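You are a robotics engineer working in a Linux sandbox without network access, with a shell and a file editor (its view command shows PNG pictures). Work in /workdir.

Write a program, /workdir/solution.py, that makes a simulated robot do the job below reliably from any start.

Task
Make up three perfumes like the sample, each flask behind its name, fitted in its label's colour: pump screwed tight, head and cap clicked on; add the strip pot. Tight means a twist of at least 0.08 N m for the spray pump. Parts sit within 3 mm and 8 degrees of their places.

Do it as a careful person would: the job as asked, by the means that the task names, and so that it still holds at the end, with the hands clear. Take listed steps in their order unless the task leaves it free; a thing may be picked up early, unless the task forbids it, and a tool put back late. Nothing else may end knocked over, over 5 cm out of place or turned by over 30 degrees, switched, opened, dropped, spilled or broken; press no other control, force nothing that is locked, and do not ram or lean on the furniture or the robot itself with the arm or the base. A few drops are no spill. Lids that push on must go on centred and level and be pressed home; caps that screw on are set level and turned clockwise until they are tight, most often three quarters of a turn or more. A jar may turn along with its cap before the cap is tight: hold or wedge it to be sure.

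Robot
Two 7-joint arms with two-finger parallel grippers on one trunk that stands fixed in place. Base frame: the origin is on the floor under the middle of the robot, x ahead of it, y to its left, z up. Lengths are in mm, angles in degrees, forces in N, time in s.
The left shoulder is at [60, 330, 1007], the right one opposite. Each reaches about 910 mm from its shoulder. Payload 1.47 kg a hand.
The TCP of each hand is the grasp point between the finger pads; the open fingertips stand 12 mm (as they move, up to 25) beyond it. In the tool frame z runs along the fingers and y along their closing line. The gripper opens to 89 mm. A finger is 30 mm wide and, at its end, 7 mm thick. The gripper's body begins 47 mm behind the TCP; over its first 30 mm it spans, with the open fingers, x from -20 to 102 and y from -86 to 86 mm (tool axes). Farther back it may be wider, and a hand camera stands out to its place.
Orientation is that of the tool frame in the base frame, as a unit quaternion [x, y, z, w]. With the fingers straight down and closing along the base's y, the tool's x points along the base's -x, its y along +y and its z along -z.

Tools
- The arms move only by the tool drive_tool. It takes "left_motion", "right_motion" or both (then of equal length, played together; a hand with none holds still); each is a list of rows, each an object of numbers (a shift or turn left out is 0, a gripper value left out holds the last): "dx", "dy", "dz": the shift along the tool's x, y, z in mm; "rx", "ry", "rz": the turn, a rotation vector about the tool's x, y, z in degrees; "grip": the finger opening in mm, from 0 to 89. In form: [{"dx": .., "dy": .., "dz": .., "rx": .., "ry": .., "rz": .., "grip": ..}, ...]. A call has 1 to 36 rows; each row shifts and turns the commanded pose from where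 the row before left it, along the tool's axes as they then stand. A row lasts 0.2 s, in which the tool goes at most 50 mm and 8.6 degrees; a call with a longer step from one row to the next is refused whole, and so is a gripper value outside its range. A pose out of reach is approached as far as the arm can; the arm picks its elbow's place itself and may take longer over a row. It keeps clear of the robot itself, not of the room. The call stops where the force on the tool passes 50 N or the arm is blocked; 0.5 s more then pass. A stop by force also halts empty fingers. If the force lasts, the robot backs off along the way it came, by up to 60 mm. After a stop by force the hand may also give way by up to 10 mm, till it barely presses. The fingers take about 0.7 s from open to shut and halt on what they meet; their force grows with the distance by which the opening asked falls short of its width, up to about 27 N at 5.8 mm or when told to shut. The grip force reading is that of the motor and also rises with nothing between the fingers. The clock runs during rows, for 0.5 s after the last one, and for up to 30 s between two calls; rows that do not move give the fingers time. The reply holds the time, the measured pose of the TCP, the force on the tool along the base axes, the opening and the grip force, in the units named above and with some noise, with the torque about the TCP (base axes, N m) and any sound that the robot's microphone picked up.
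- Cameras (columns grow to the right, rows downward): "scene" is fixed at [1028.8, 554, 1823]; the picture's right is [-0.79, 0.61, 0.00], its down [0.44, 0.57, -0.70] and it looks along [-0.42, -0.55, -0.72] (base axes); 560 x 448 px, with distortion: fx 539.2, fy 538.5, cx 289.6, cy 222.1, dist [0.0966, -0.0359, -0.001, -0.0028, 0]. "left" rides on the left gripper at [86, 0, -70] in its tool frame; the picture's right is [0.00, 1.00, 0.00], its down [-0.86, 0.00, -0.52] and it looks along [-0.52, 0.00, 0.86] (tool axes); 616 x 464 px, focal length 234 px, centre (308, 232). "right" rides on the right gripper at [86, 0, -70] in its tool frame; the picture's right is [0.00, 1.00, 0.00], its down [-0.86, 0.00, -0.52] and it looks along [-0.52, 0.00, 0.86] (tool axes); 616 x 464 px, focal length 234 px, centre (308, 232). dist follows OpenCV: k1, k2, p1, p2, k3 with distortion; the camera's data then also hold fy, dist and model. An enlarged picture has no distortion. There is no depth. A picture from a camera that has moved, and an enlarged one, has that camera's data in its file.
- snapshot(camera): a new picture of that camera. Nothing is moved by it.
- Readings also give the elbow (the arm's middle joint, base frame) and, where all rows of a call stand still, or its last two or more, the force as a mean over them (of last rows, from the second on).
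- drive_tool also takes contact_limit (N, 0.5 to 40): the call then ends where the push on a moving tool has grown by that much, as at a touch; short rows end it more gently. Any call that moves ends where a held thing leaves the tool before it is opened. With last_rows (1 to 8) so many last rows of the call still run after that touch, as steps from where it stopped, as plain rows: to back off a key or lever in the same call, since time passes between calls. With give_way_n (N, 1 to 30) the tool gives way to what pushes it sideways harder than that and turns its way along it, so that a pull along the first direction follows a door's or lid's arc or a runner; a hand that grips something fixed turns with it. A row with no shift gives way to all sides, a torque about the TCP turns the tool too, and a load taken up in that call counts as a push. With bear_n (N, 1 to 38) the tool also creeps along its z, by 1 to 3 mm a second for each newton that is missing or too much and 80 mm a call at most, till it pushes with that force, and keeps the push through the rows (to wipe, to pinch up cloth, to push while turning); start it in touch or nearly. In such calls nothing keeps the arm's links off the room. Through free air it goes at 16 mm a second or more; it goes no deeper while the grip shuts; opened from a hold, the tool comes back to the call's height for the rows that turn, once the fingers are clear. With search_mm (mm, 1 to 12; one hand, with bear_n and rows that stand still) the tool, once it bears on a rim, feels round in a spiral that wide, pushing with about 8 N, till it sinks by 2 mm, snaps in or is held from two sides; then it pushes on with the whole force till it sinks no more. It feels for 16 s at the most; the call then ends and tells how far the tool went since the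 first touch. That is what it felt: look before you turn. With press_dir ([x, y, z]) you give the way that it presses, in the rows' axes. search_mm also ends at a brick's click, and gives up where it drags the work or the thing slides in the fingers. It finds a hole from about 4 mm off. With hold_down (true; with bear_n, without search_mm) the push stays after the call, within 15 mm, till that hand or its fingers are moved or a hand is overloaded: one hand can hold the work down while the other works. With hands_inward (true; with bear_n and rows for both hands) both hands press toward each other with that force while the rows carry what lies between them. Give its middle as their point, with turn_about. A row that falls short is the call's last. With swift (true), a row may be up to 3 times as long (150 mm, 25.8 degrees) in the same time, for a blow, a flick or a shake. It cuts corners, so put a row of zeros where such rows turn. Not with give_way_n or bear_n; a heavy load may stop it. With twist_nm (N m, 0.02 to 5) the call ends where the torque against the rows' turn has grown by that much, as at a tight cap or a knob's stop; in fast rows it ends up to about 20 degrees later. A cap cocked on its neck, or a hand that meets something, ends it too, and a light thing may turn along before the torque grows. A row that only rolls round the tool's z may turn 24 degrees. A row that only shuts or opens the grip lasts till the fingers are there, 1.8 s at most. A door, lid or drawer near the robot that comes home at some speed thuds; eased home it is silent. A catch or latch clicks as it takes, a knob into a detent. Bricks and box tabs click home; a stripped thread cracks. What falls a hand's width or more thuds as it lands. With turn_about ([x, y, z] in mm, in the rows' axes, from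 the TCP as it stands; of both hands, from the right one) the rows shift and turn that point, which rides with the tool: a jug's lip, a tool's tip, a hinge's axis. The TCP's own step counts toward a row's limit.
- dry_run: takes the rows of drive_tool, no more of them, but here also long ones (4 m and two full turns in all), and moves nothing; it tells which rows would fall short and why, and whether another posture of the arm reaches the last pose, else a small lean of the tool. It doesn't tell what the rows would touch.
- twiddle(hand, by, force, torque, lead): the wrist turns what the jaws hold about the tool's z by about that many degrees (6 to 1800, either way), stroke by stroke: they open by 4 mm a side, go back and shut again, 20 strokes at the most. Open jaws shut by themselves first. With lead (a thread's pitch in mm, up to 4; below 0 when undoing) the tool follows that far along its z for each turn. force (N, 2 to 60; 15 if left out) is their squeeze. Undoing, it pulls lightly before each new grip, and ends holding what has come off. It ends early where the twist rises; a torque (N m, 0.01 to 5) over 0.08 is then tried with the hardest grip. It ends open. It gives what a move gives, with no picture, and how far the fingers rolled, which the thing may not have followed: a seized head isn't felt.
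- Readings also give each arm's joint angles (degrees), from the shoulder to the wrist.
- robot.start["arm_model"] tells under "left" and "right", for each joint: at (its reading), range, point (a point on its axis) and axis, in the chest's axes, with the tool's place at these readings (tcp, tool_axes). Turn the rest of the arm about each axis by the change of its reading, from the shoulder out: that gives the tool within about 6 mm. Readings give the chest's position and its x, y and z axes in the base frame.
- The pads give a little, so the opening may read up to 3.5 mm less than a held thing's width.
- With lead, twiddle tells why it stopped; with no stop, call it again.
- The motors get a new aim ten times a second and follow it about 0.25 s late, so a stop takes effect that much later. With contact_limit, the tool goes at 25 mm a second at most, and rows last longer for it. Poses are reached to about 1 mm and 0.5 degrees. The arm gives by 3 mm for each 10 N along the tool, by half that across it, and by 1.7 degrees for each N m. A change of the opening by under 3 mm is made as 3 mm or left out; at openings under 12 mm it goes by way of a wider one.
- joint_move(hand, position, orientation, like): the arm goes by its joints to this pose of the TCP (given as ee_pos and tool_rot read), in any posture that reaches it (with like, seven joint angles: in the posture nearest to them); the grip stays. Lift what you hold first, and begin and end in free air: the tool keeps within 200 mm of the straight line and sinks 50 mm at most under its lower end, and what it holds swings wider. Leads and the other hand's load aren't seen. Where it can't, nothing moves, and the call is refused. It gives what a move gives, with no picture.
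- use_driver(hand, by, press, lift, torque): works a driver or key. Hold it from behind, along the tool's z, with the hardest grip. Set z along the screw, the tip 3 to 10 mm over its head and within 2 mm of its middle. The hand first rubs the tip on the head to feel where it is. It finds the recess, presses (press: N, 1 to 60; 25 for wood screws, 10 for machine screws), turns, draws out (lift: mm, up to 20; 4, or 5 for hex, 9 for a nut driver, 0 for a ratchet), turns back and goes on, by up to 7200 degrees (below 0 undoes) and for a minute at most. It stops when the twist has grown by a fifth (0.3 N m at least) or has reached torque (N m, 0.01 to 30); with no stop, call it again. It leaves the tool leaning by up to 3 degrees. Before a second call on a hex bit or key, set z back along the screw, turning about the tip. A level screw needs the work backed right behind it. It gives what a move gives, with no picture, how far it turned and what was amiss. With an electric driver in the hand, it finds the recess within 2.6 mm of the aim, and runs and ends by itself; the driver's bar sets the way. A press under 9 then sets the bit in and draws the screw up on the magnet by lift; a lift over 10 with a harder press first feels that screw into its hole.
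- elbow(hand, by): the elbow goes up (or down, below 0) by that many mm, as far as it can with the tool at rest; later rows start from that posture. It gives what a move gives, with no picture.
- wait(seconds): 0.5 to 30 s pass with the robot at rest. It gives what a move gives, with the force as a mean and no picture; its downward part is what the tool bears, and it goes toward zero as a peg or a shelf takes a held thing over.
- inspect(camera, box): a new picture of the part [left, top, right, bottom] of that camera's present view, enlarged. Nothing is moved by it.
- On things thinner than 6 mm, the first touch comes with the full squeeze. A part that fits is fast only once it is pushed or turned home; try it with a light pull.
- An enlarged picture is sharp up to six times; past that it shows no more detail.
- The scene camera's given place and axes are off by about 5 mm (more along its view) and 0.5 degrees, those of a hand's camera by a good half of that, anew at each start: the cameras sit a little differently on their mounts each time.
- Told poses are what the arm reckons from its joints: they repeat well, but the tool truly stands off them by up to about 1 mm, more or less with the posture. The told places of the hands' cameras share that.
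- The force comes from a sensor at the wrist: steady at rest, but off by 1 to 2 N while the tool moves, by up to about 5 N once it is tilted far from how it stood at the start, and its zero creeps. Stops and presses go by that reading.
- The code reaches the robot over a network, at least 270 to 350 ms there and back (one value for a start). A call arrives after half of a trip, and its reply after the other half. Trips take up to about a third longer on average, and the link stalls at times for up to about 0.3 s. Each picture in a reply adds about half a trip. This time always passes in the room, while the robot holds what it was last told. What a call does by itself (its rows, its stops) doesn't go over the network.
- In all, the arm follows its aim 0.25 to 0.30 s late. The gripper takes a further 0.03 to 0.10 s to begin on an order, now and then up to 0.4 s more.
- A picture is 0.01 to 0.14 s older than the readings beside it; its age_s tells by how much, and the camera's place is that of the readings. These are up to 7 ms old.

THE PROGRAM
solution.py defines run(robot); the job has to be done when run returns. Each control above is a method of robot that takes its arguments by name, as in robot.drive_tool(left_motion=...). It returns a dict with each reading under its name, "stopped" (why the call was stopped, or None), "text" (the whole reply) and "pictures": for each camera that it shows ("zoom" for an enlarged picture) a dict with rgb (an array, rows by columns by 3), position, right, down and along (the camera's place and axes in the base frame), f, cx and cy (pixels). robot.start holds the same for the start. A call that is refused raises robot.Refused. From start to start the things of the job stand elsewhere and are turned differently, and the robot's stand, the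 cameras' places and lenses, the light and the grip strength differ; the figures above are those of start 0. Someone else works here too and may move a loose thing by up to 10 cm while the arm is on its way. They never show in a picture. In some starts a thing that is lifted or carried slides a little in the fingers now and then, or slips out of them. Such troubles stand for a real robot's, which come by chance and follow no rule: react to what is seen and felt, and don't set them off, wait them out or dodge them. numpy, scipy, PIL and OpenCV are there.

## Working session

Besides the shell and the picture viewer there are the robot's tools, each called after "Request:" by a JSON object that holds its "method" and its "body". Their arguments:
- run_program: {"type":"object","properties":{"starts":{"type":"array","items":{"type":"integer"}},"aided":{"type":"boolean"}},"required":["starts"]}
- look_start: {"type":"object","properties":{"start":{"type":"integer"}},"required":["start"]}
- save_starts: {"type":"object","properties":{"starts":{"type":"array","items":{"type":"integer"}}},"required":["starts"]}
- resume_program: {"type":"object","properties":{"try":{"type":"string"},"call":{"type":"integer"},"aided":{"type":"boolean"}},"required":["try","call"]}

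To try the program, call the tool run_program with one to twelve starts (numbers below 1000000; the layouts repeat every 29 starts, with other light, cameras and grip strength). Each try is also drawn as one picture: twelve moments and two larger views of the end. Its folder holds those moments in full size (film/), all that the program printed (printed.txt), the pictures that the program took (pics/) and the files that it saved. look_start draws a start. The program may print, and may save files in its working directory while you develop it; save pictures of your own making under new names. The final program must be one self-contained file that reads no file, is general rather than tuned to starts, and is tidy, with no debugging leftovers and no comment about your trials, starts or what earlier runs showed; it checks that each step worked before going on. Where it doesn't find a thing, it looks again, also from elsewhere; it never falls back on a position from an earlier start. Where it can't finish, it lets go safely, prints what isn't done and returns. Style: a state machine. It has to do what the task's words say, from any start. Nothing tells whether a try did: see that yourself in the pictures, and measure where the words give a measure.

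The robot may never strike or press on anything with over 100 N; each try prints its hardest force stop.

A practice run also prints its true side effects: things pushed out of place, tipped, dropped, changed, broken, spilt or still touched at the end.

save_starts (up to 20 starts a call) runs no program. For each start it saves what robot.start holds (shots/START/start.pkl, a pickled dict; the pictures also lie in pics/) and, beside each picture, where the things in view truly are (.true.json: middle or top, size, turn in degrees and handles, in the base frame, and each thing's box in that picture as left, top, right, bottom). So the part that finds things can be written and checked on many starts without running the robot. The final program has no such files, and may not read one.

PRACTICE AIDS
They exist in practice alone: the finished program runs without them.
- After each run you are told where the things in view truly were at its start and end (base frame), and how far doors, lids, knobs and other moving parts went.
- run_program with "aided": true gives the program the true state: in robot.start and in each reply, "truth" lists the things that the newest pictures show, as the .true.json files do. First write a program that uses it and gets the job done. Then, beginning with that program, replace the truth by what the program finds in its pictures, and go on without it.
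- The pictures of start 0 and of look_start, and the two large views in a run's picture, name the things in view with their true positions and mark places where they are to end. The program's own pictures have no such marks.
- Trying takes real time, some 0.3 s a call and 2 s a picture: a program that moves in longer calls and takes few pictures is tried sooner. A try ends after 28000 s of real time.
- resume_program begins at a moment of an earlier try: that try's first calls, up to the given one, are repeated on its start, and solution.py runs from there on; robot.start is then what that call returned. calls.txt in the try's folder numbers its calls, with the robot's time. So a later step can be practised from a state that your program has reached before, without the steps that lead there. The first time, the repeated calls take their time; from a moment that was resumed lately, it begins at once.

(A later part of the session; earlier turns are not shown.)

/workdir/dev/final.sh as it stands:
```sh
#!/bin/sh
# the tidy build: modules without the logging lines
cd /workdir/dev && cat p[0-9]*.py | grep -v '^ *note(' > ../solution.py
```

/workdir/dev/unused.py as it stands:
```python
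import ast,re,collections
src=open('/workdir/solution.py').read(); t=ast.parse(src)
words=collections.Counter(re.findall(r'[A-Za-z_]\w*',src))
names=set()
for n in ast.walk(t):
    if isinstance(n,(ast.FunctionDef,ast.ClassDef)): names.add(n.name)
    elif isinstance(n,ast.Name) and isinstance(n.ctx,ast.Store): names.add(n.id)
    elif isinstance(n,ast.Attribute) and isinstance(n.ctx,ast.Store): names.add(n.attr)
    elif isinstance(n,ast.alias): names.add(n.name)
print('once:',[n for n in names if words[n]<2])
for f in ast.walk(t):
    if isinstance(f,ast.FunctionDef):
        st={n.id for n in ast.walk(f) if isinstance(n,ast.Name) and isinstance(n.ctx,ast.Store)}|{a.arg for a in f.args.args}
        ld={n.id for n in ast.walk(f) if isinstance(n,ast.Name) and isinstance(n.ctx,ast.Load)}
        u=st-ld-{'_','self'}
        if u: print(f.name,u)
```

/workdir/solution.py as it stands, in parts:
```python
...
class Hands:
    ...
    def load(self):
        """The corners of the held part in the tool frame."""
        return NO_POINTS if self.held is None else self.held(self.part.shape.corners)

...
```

Request:
{"method": "run_program", "body": {"starts": [283,284,278,271,275,281,272,260], "aided": true}}

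```text
start 283: the program ran to its end; ended at 341 s after 189 calls; force stops 0; side effects: none; picture: runs/055_start283/film.png
truly, at the start (base frame, mm): iris flask middle [715.0, 140.0, 799.0], turned -75.0 degrees; cedar flask middle [767.0, 136.0, 799.0], turned 74.0 degrees; rose flask middle [633.0, 134.0, 799.0], turned 6.0 degrees; strip pot middle [734.0, -425.0, 775.0], turned 2.0 degrees; spray pump middle [784.0, -240.0, 805.0], turned -90.0 degrees; spray head middle [638.0, -305.0, 774.0], turned -90.0 degrees; flask cap middle [774.0, 232.0, 782.0], turned 116.0 degrees; spray pump middle [648.0, -240.0, 805.0], turned -90.0 degrees; spray head middle [688.0, -305.0, 774.0], turned -90.0 degrees; flask cap middle [698.0, 235.0, 782.0], turned 158.0 degrees; spray pump middle [716.0, -240.0, 805.0], turned -90.0 degrees; spray head middle [737.0, -285.0, 774.0], turned 41.0 degrees; flask cap middle [645.0, 218.0, 786.0], turned -90.0 degrees; perfume stand middle [693.0, -50.0, 779.0], turned -90.0 degrees
truly, at the end (base frame, mm): iris flask middle [716.0, 140.0, 799.0], turned -75.0 degrees; cedar flask middle [767.0, 136.0, 799.0], turned 74.0 degrees; rose flask middle [633.0, 134.0, 799.0], turned 6.0 degrees; strip pot middle [705.0, -152.0, 817.0], turned 31.0 degrees; spray pump middle [784.0, -240.0, 805.0], turned -90.0 degrees; spray head middle [638.0, -305.0, 774.0], turned -90.0 degrees; flask cap middle [771.0, 232.0, 783.0], turned 179.0 degrees; spray pump middle [648.0, -240.0, 805.0], turned -90.0 degrees; spray head middle [688.0, -305.0, 774.0], turned -90.0 degrees; flask cap middle [695.0, 234.0, 783.0], turned -158.0 degrees; spray pump middle [716.0, -240.0, 805.0], turned -90.0 degrees; spray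 head middle [737.0, -285.0, 774.0], turned 41.0 degrees; flask cap middle [646.0, 218.0, 786.0], turned -90.0 degrees
truly, parts that move: palette lid turns from 0 (shut) to 115 (open) degrees: -0 at the start, -0 to -0 on the way, -0 at the end; right bench drawer slides from 0 (shut) to 280 (open) mm: 0 at the start, 0 to 0 on the way, 0 at the end
[74] carry: the right hand was stopped: injected
[126] carry: the right hand was stopped: injected
done: three perfumes and the strip pot are on the stand
calls 189 t 340.5 cpu 68

start 284: the program ran to its end; ended at 343 s after 193 calls; force stops 0; side effects: none; picture: runs/055_start284/film.png
truly, at the start (base frame, mm): iris flask middle [616.0, 90.0, 799.0], turned -75.0 degrees; cedar flask middle [672.0, 110.0, 799.0], turned -12.0 degrees; rose flask middle [552.0, 110.0, 799.0], turned -123.0 degrees; strip pot middle [652.0, -469.0, 775.0], turned 2.0 degrees; spray pump middle [702.0, -260.0, 778.0], turned 79.0 degrees; spray head middle [537.0, -355.0, 774.0], turned -90.0 degrees; flask cap middle [686.0, 168.0, 786.0], turned -90.0 degrees; spray pump middle [547.0, -290.0, 805.0], turned -90.0 degrees; spray head middle [587.0, -355.0, 774.0], turned -90.0 degrees; flask cap middle [626.0, 165.0, 782.0], turned 167.0 degrees; spray pump middle [615.0, -290.0, 805.0], turned -90.0 degrees; spray head middle [637.0, -355.0, 774.0], turned -90.0 degrees; flask cap middle [546.0, 168.0, 786.0], turned -90.0 degrees; perfume stand middle [592.0, -100.0, 779.0], turned -90.0 degrees; craft board middle [615.0, -100.0, 787.0], turned -90.0 degrees; sample spray middle [702.0, -68.0, 818.0], turned -90.0 degrees
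truly, at the end (base frame, mm): iris flask middle [616.0, 90.0, 799.0], turned -75.0 degrees; cedar flask middle [672.0, 110.0, 799.0], turned -12.0 degrees; rose flask middle [552.0, 110.0, 799.0], turned -123.0 degrees; strip pot middle [604.0, -203.0, 817.0], turned 89.0 degrees; spray pump middle [702.0, -260.0, 778.0], turned 79.0 degrees; spray head middle [537.0, -355.0, 774.0], turned -90.0 degrees; flask cap middle [686.0, 168.0, 786.0], turned -90.0 degrees; spray pump middle [547.0, -290.0, 805.0], turned -90.0 degrees; spray head middle [587.0, -355.0, 774.0], turned -90.0 degrees; flask cap middle [626.0, 165.0, 782.0], turned 167.0 degrees; spray pump middle [615.0, -290.0, 805.0], turned -90.0 degrees; spray head middle [637.0, -355.0, 774.0], turned -90.0 degrees; flask cap middle [546.0, 168.0, 786.0], turned -90.0 degrees
truly, parts that move: palette lid turns from 0 (shut) to 115 (open) degrees: -0 at the start, -0 to -0 on the way, -0 at the end; right bench drawer slides from 0 (shut) to 280 (open) mm: 0 at the start, 0 to 0 on the way, 0 at the end
[74] carry: the right hand was stopped: injected
[129] carry: the right hand was stopped: injected
done: three perfumes and the strip pot are on the stand
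calls 193 t 342.6 cpu 61

start 278: the program ran to its end; ended at 374 s after 211 calls; force stops 0; side effects: none; picture: runs/055_start278/film.png
truly, at the start (base frame, mm): iris flask middle [665.0, 140.0, 799.0], turned -75.0 degrees; cedar flask middle [735.0, 140.0, 799.0], turned -110.0 degrees; rose flask middle [595.0, 140.0, 799.0], turned -82.0 degrees; strip pot middle [701.0, -425.0, 775.0], turned 2.0 degrees; spray pump middle [734.0, -240.0, 805.0], turned -90.0 degrees; spray head middle [574.0, -316.0, 774.0], turned 7.0 degrees; flask cap middle [721.0, 209.0, 782.0], turned 134.0 degrees; spray pump middle [598.0, -240.0, 805.0], turned -90.0 degrees; spray head middle [638.0, -305.0, 774.0], turned -90.0 degrees; flask cap middle [665.0, 218.0, 786.0], turned -90.0 degrees; spray pump middle [666.0, -240.0, 805.0], turned -90.0 degrees; spray head middle [688.0, -305.0, 774.0], turned -90.0 degrees; flask cap middle [595.0, 218.0, 786.0], turned -90.0 degrees
truly, at the end (base frame, mm): iris flask middle [666.0, 140.0, 799.0], turned -75.0 degrees; cedar flask middle [736.0, 140.0, 799.0], turned -110.0 degrees; rose flask middle [596.0, 140.0, 799.0], turned -82.0 degrees; strip pot middle [655.0, -153.0, 817.0], turned -11.0 degrees; spray pump middle [734.0, -240.0, 805.0], turned -90.0 degrees; spray head middle [574.0, -316.0, 774.0], turned 7.0 degrees; flask cap middle [718.0, 208.0, 783.0], turned -156.0 degrees; spray pump middle [598.0, -240.0, 805.0], turned -90.0 degrees; spray head middle [638.0, -305.0, 774.0], turned -90.0 degrees; flask cap middle [666.0, 218.0, 786.0], turned -90.0 degrees; spray pump middle [666.0, -240.0, 805.0], turned -90.0 degrees; flask cap middle [596.0, 218.0, 786.0], turned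 -90.0 degrees
truly, parts that move: palette lid turns from 0 (shut) to 115 (open) degrees: -0 at the start, -0 to -0 on the way, -0 at the end; right bench drawer slides from 0 (shut) to 280 (open) mm: 0 at the start, 0 to 0 on the way, 0 at the end
[75] carry: the right hand was stopped: injected
[124] carry: the right hand was stopped: injected
done: three perfumes and the strip pot are on the stand
calls 211 t 374.1 cpu 69

start 271: the program ran to its end; ended at 410 s after 226 calls; force stops 0; side effects: none; picture: runs/055_start271/film.png
truly, at the start (base frame, mm): iris flask middle [618.0, 210.0, 799.0], turned -8.0 degrees; cedar flask middle [685.0, 190.0, 799.0], turned -110.0 degrees; rose flask middle [545.0, 190.0, 799.0], turned -82.0 degrees; strip pot middle [609.0, -369.0, 775.0], turned 178.0 degrees; spray pump middle [684.0, -190.0, 805.0], turned -90.0 degrees; spray head middle [538.0, -255.0, 774.0], turned -90.0 degrees; flask cap middle [682.0, 253.0, 782.0], turned -116.0 degrees; spray pump middle [548.0, -190.0, 805.0], turned -90.0 degrees; spray head middle [588.0, -255.0, 774.0], turned -90.0 degrees; flask cap middle [615.0, 268.0, 786.0], turned -90.0 degrees; spray pump middle [616.0, -190.0, 805.0], turned -90.0 degrees; spray head middle [651.0, -241.0, 774.0], turned -72.0 degrees; flask cap middle [545.0, 268.0, 786.0], turned -90.0 degrees; perfume stand middle [593.0, 0.0, 779.0], turned -90.0 degrees; craft board middle [615.0, 0.0, 787.0], turned -90.0 degrees; sample spray middle [702.0, 32.0, 818.0], turned -90.0 degrees
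truly, at the end (base frame, mm): iris flask middle [618.0, 210.0, 799.0], turned -8.0 degrees; cedar flask middle [686.0, 190.0, 799.0], turned -110.0 degrees; rose flask middle [546.0, 190.0, 799.0], turned -82.0 degrees; strip pot middle [604.0, -101.0, 817.0], turned -169.0 degrees; spray pump middle [684.0, -190.0, 805.0], turned -90.0 degrees; spray head middle [538.0, -255.0, 774.0], turned -90.0 degrees; flask cap middle [682.0, 253.0, 783.0], turned -121.0 degrees; spray pump middle [548.0, -190.0, 805.0], turned -90.0 degrees; spray head middle [588.0, -255.0, 774.0], turned -90.0 degrees; flask cap middle [616.0, 268.0, 786.0], turned -90.0 degrees; spray pump middle [616.0, -190.0, 805.0], turned -90.0 degrees; spray head middle [651.0, -241.0, 774.0], turned -72.0 degrees; flask cap middle [546.0, 268.0, 786.0], turned -90.0 degrees
truly, parts that move: palette lid turns from 0 (shut) to 115 (open) degrees: -0 at the start, -0 to -0 on the way, -0 at the end; right bench drawer slides from 0 (shut) to 280 (open) mm: 0 at the start, 0 to 0 on the way, 0 at the end; face brush head turns from 0 (shut) to 360 (open) degrees: 0 at the start, 0 to 0 on the way, 0 at the end; glass cleaner trigger turns from 0 (shut) to 22 (open) degrees: -0 at the start, -0 to -0 on the way, -0 at the end
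[74] carry: the right hand was stopped: injected
[133] carry: the right hand was stopped: injected
done: three perfumes and the strip pot are on the stand
calls 226 t 409.4 cpu 62

start 275: the program ran to its end; ended at 312 s after 188 calls; force stops 0; side effects: none; picture: runs/055_start275/film.png
truly, at the start (base frame, mm): iris flask middle [616.0, 240.0, 799.0], turned -75.0 degrees; cedar flask middle [686.0, 240.0, 799.0], turned -110.0 degrees; rose flask middle [546.0, 240.0, 799.0], turned -82.0 degrees; strip pot middle [569.0, -333.0, 801.0], turned -100.0 degrees; spray pump middle [683.0, -140.0, 805.0], turned -90.0 degrees; spray head middle [537.0, -205.0, 774.0], turned -90.0 degrees; flask cap middle [692.0, 332.0, 782.0], turned 156.0 degrees; spray pump middle [547.0, -140.0, 805.0], turned -90.0 degrees; spray head middle [590.0, -222.0, 774.0], turned 52.0 degrees; flask cap middle [616.0, 318.0, 786.0], turned -90.0 degrees; spray pump middle [615.0, -140.0, 805.0], turned -90.0 degrees; spray head middle [637.0, -205.0, 774.0], turned -90.0 degrees; flask cap middle [546.0, 318.0, 786.0], turned -90.0 degrees; perfume stand middle [593.0, 50.0, 779.0], turned -90.0 degrees; craft board middle [615.0, 50.0, 787.0], turned -90.0 degrees; sample spray middle [703.0, 82.0, 818.0], turned -90.0 degrees
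truly, at the end (base frame, mm): iris flask middle [616.0, 240.0, 799.0], turned -75.0 degrees; cedar flask middle [686.0, 240.0, 799.0], turned -110.0 degrees; rose flask middle [546.0, 240.0, 799.0], turned -82.0 degrees; strip pot middle [604.0, -52.0, 817.0], turned -47.0 degrees; spray pump middle [683.0, -140.0, 805.0], turned -90.0 degrees; spray head middle [537.0, -205.0, 774.0], turned -90.0 degrees; flask cap middle [693.0, 335.0, 783.0], turned 64.0 degrees; spray pump middle [547.0, -140.0, 805.0], turned -90.0 degrees; spray head middle [590.0, -222.0, 774.0], turned 52.0 degrees; flask cap middle [616.0, 318.0, 786.0], turned -90.0 degrees; spray pump middle [615.0, -140.0, 805.0], turned -90.0 degrees; spray head middle [637.0, -205.0, 774.0], turned -90.0 degrees; flask cap middle [546.0, 318.0, 786.0], turned -90.0 degrees
truly, parts that move: palette lid turns from 0 (shut) to 115 (open) degrees: -0 at the start, -0 to -0 on the way, -0 at the end; right bench drawer slides from 0 (shut) to 280 (open) mm: 0 at the start, 0 to 0 on the way, 0 at the end
[74] carry: the right hand was stopped: injected
[119] carry: the left hand was stopped: injected
done: three perfumes and the strip pot are on the stand
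calls 188 t 312.2 cpu 47

start 281: the program ran to its end; ended at 395 s after 225 calls; force stops 0; side effects: none; picture: runs/055_start281/film.png
truly, at the start (base frame, mm): iris flask middle [616.0, 240.0, 799.0], turned -75.0 degrees; cedar flask middle [686.0, 240.0, 799.0], turned -110.0 degrees; rose flask middle [546.0, 240.0, 799.0], turned -82.0 degrees; strip pot middle [685.0, -364.0, 801.0], turned 176.0 degrees; spray pump middle [683.0, -140.0, 805.0], turned -90.0 degrees; spray head middle [553.0, -203.0, 774.0], turned -28.0 degrees; flask cap middle [686.0, 318.0, 786.0], turned -90.0 degrees; spray pump middle [547.0, -140.0, 805.0], turned -90.0 degrees; spray head middle [587.0, -205.0, 774.0], turned -90.0 degrees; flask cap middle [605.0, 323.0, 782.0], turned -157.0 degrees; spray pump middle [604.0, -169.0, 779.0], turned 135.0 degrees; spray head middle [637.0, -205.0, 774.0], turned -90.0 degrees; flask cap middle [541.0, 334.0, 782.0], turned -75.0 degrees; perfume stand middle [593.0, 50.0, 779.0], turned -90.0 degrees; craft board middle [615.0, 50.0, 787.0], turned -90.0 degrees; nail polish cap middle [760.0, 461.0, 799.0], turned -88.0 degrees
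truly, at the end (base frame, mm): iris flask middle [616.0, 240.0, 799.0], turned -75.0 degrees; cedar flask middle [686.0, 240.0, 799.0], turned -110.0 degrees; rose flask middle [546.0, 240.0, 799.0], turned -82.0 degrees; strip pot middle [604.0, -53.0, 817.0], turned 101.0 degrees; spray pump middle [683.0, -140.0, 805.0], turned -90.0 degrees; spray head middle [553.0, -203.0, 774.0], turned -28.0 degrees; flask cap middle [686.0, 318.0, 786.0], turned -90.0 degrees; spray pump middle [547.0, -140.0, 805.0], turned -90.0 degrees; spray head middle [587.0, -205.0, 774.0], turned -90.0 degrees; flask cap middle [603.0, 326.0, 783.0], turned 124.0 degrees; spray pump middle [604.0, -167.0, 779.0], turned 91.0 degrees; spray head middle [637.0, -205.0, 774.0], turned -90.0 degrees; flask cap middle [539.0, 333.0, 783.0], turned -141.0 degrees
truly, parts that move: palette lid turns from 0 (shut) to 115 (open) degrees: -0 at the start, -0 to -0 on the way, -0 at the end; right bench drawer slides from 0 (shut) to 280 (open) mm: 0 at the start, 0 to 0 on the way, 0 at the end
[79] carry: the right hand was stopped: injected
[130] carry: the right hand was stopped: injected
done: three perfumes and the strip pot are on the stand
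calls 225 t 394.4 cpu 64

start 272: the program ran to its end; ended at 329 s after 192 calls; force stops 0; side effects: none; picture: runs/055_start272/film.png
truly, at the start (base frame, mm): iris flask middle [714.0, 156.0, 799.0], turned 12.0 degrees; cedar flask middle [788.0, 154.0, 799.0], turned -154.0 degrees; rose flask middle [646.0, 140.0, 799.0], turned -82.0 degrees; strip pot middle [655.0, -415.0, 801.0], turned -169.0 degrees; spray pump middle [783.0, -240.0, 805.0], turned -90.0 degrees; spray head middle [637.0, -305.0, 774.0], turned -90.0 degrees; flask cap middle [786.0, 218.0, 786.0], turned -90.0 degrees; spray pump middle [647.0, -240.0, 805.0], turned -90.0 degrees; spray head middle [673.0, -290.0, 774.0], turned 105.0 degrees; flask cap middle [716.0, 218.0, 786.0], turned -90.0 degrees; spray pump middle [715.0, -240.0, 805.0], turned -90.0 degrees; spray head middle [753.0, -295.0, 774.0], turned -66.0 degrees; flask cap middle [646.0, 218.0, 786.0], turned -90.0 degrees; perfume stand middle [692.0, -50.0, 779.0], turned -90.0 degrees
truly, at the end (base frame, mm): iris flask middle [714.0, 156.0, 799.0], turned 12.0 degrees; cedar flask middle [788.0, 154.0, 799.0], turned -154.0 degrees; rose flask middle [646.0, 140.0, 799.0], turned -82.0 degrees; strip pot middle [705.0, -152.0, 817.0], turned 51.0 degrees; spray pump middle [783.0, -240.0, 805.0], turned -90.0 degrees; spray head middle [637.0, -305.0, 774.0], turned -90.0 degrees; flask cap middle [786.0, 218.0, 786.0], turned -90.0 degrees; spray pump middle [647.0, -240.0, 805.0], turned -90.0 degrees; spray head middle [673.0, -290.0, 774.0], turned 105.0 degrees; flask cap middle [716.0, 218.0, 786.0], turned -90.0 degrees; spray pump middle [715.0, -240.0, 805.0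], turned -90.0 degrees; spray head middle [753.0, -295.0, 774.0], turned -66.0 degrees; flask cap middle [646.0, 218.0, 786.0], turned -90.0 degrees
truly, parts that move: palette lid turns from 0 (shut) to 115 (open) degrees: -0 at the start, -0 to -0 on the way, -0 at the end; right bench drawer slides from 0 (shut) to 280 (open) mm: 0 at the start, 0 to 0 on the way, 0 at the end
[74] carry: the right hand was stopped: injected
[126] carry: the right hand was stopped: injected
done: three perfumes and the strip pot are on the stand
calls 192 t 328.4 cpu 51

start 260: the program ran to its end; ended at 394 s after 218 calls; force stops 0; side effects: none; picture: runs/055_start260/film.png
truly, at the start (base frame, mm): iris flask middle [616.0, 240.0, 799.0], turned -75.0 degrees; cedar flask middle [686.0, 240.0, 799.0], turned -110.0 degrees; rose flask middle [546.0, 240.0, 799.0], turned -82.0 degrees; strip pot middle [729.0, -361.0, 801.0], turned 13.0 degrees; spray pump middle [683.0, -140.0, 805.0], turned -90.0 degrees; spray head middle [537.0, -205.0, 774.0], turned -90.0 degrees; flask cap middle [697.0, 337.0, 782.0], turned 179.0 degrees; spray pump middle [547.0, -140.0, 805.0], turned -90.0 degrees; spray head middle [590.0, -214.0, 774.0], turned 111.0 degrees; flask cap middle [616.0, 318.0, 786.0], turned -90.0 degrees; spray pump middle [615.0, -140.0, 805.0], turned -90.0 degrees; spray head middle [637.0, -205.0, 774.0], turned -90.0 degrees; flask cap middle [546.0, 318.0, 786.0], turned -90.0 degrees; perfume stand middle [593.0, 50.0, 779.0], turned -90.0 degrees; craft board middle [615.0, 50.0, 787.0], turned -90.0 degrees; sample spray middle [703.0, 82.0, 818.0], turned -90.0 degrees
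truly, at the end (base frame, mm): iris flask middle [616.0, 240.0, 799.0], turned -75.0 degrees; cedar flask middle [686.0, 240.0, 799.0], turned -110.0 degrees; rose flask middle [546.0, 240.0, 799.0], turned -82.0 degrees; strip pot middle [604.0, -53.0, 817.0], turned -148.0 degrees; spray pump middle [683.0, -140.0, 805.0], turned -90.0 degrees; spray head middle [537.0, -205.0, 774.0], turned -90.0 degrees; flask cap middle [697.0, 337.0, 783.0], turned -93.0 degrees; spray pump middle [547.0, -140.0, 805.0], turned -90.0 degrees; spray head middle [590.0, -214.0, 774.0], turned 111.0 degrees; flask cap middle [616.0, 318.0, 786.0], turned -90.0 degrees; spray pump middle [615.0, -140.0, 805.0], turned -90.0 degrees; spray head middle [637.0, -205.0, 774.0], turned -90.0 degrees; flask cap middle [546.0, 318.0, 786.0], turned -90.0 degrees
truly, parts that move: palette lid turns from 0 (shut) to 115 (open) degrees: -0 at the start, -0 to -0 on the way, -0 at the end; right bench drawer slides from 0 (shut) to 280 (open) mm: 0 at the start, 0 to 0 on the way, 0 at the end; face brush head turns from 0 (shut) to 360 (open) degrees: 0 at the start, 0 to 0 on the way, 0 at the end
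[77] carry: the right hand was stopped: injected
[136] carry: the right hand was stopped: injected
done: three perfumes and the strip pot are on the stand
calls 218 t 394.2 cpu 66
```

```bash
cd /workdir/dev; python3 - <<'E'
import pickle,glob,numpy as np
from scipy.spatial.transform import Rotation
for f in sorted(glob.glob('/workdir/runs/055*/log.pkl')):
    L=pickle.load(open(f,'rb')); b=L['site']['board'][1]
    y=min((np.array(c['read']['right_ee_pos'])-247*Rotation.from_quat(c['read']['right_tool_rot']).as_matrix()[:,2]-b)[1] for c in L['calls'][6:])
    print(f[-16:-8],round(y),sum('leant' in c['extra'] or 'blocked' in c['extra'] for c in L['calls']),end='; ')
n=0
for f in sorted(glob.glob('/workdir/runs/0[345]*/log.pkl')):
    for c in pickle.load(open(f,'rb'))['calls']:
        if c['name']=='joint_move':
            n+=1
            if 'leant' in c['extra'] or 'stop' in c['extra']: print(f,c['n'],c['extra'][:120])
print('\njoint moves',n)
E
./final.sh; python3 -m py_compile ../solution.py; python3 unused.py; awk 'length>120' ../solution.py; cp ../solution.py final_v53.txt; mkdir -p v53; cp p[0-9]*.py v53/; md5sum ../solution.py
```

```text
start260 -551 0; start271 -575 0; start272 -606 0; start275 -521 0; start278 -553 0; start281 -539 0; start283 -498 0; start284 -533 0; /workdir/runs/033_start225/log.pkl 560 stops so far: 1
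/workdir/runs/033_start225/log.pkl 578 stops so far: 1
/workdir/runs/033_start225/log.pkl 661 stops so far: 1
/workdir/runs/033_start225/log.pkl 681 stops so far: 1
/workdir/runs/033_start225/log.pkl 760 stops so far: 1
/workdir/runs/033_start225/log.pkl 772 stops so far: 1
/workdir/runs/033_start225/log.pkl 842 stops so far: 1
/workdir/runs/054_start283/log.pkl 843 stops so far: 2
/workdir/runs/054_start283/log.pkl 867 stops so far: 3
/workdir/runs/054_start283/log.pkl 967 stops so far: 5
/workdir/runs/054_start283/log.pkl 1069 stops so far: 8, the hardest at 77 N
/workdir/runs/054_start283/log.pkl 1089 stops so far: 8, the hardest at 77 N
/workdir/runs/054_start283/log.pkl 1206 stops so far: 11, the hardest at 77 N
/workdir/runs/054_start283/log.pkl 1232 stops so far: 13, the hardest at 77 N
/workdir/runs/054_start283/log.pkl 1330 stops so far: 15, the hardest at 77 N

joint moves 337
once: ['carry', 'numpy', 'choose', 'recover', 'scan', '__call__', '__matmul__', 'release', 'screw', 'survey']
6cc6124431789946a1ba743a8320df34  ../solution.py
```

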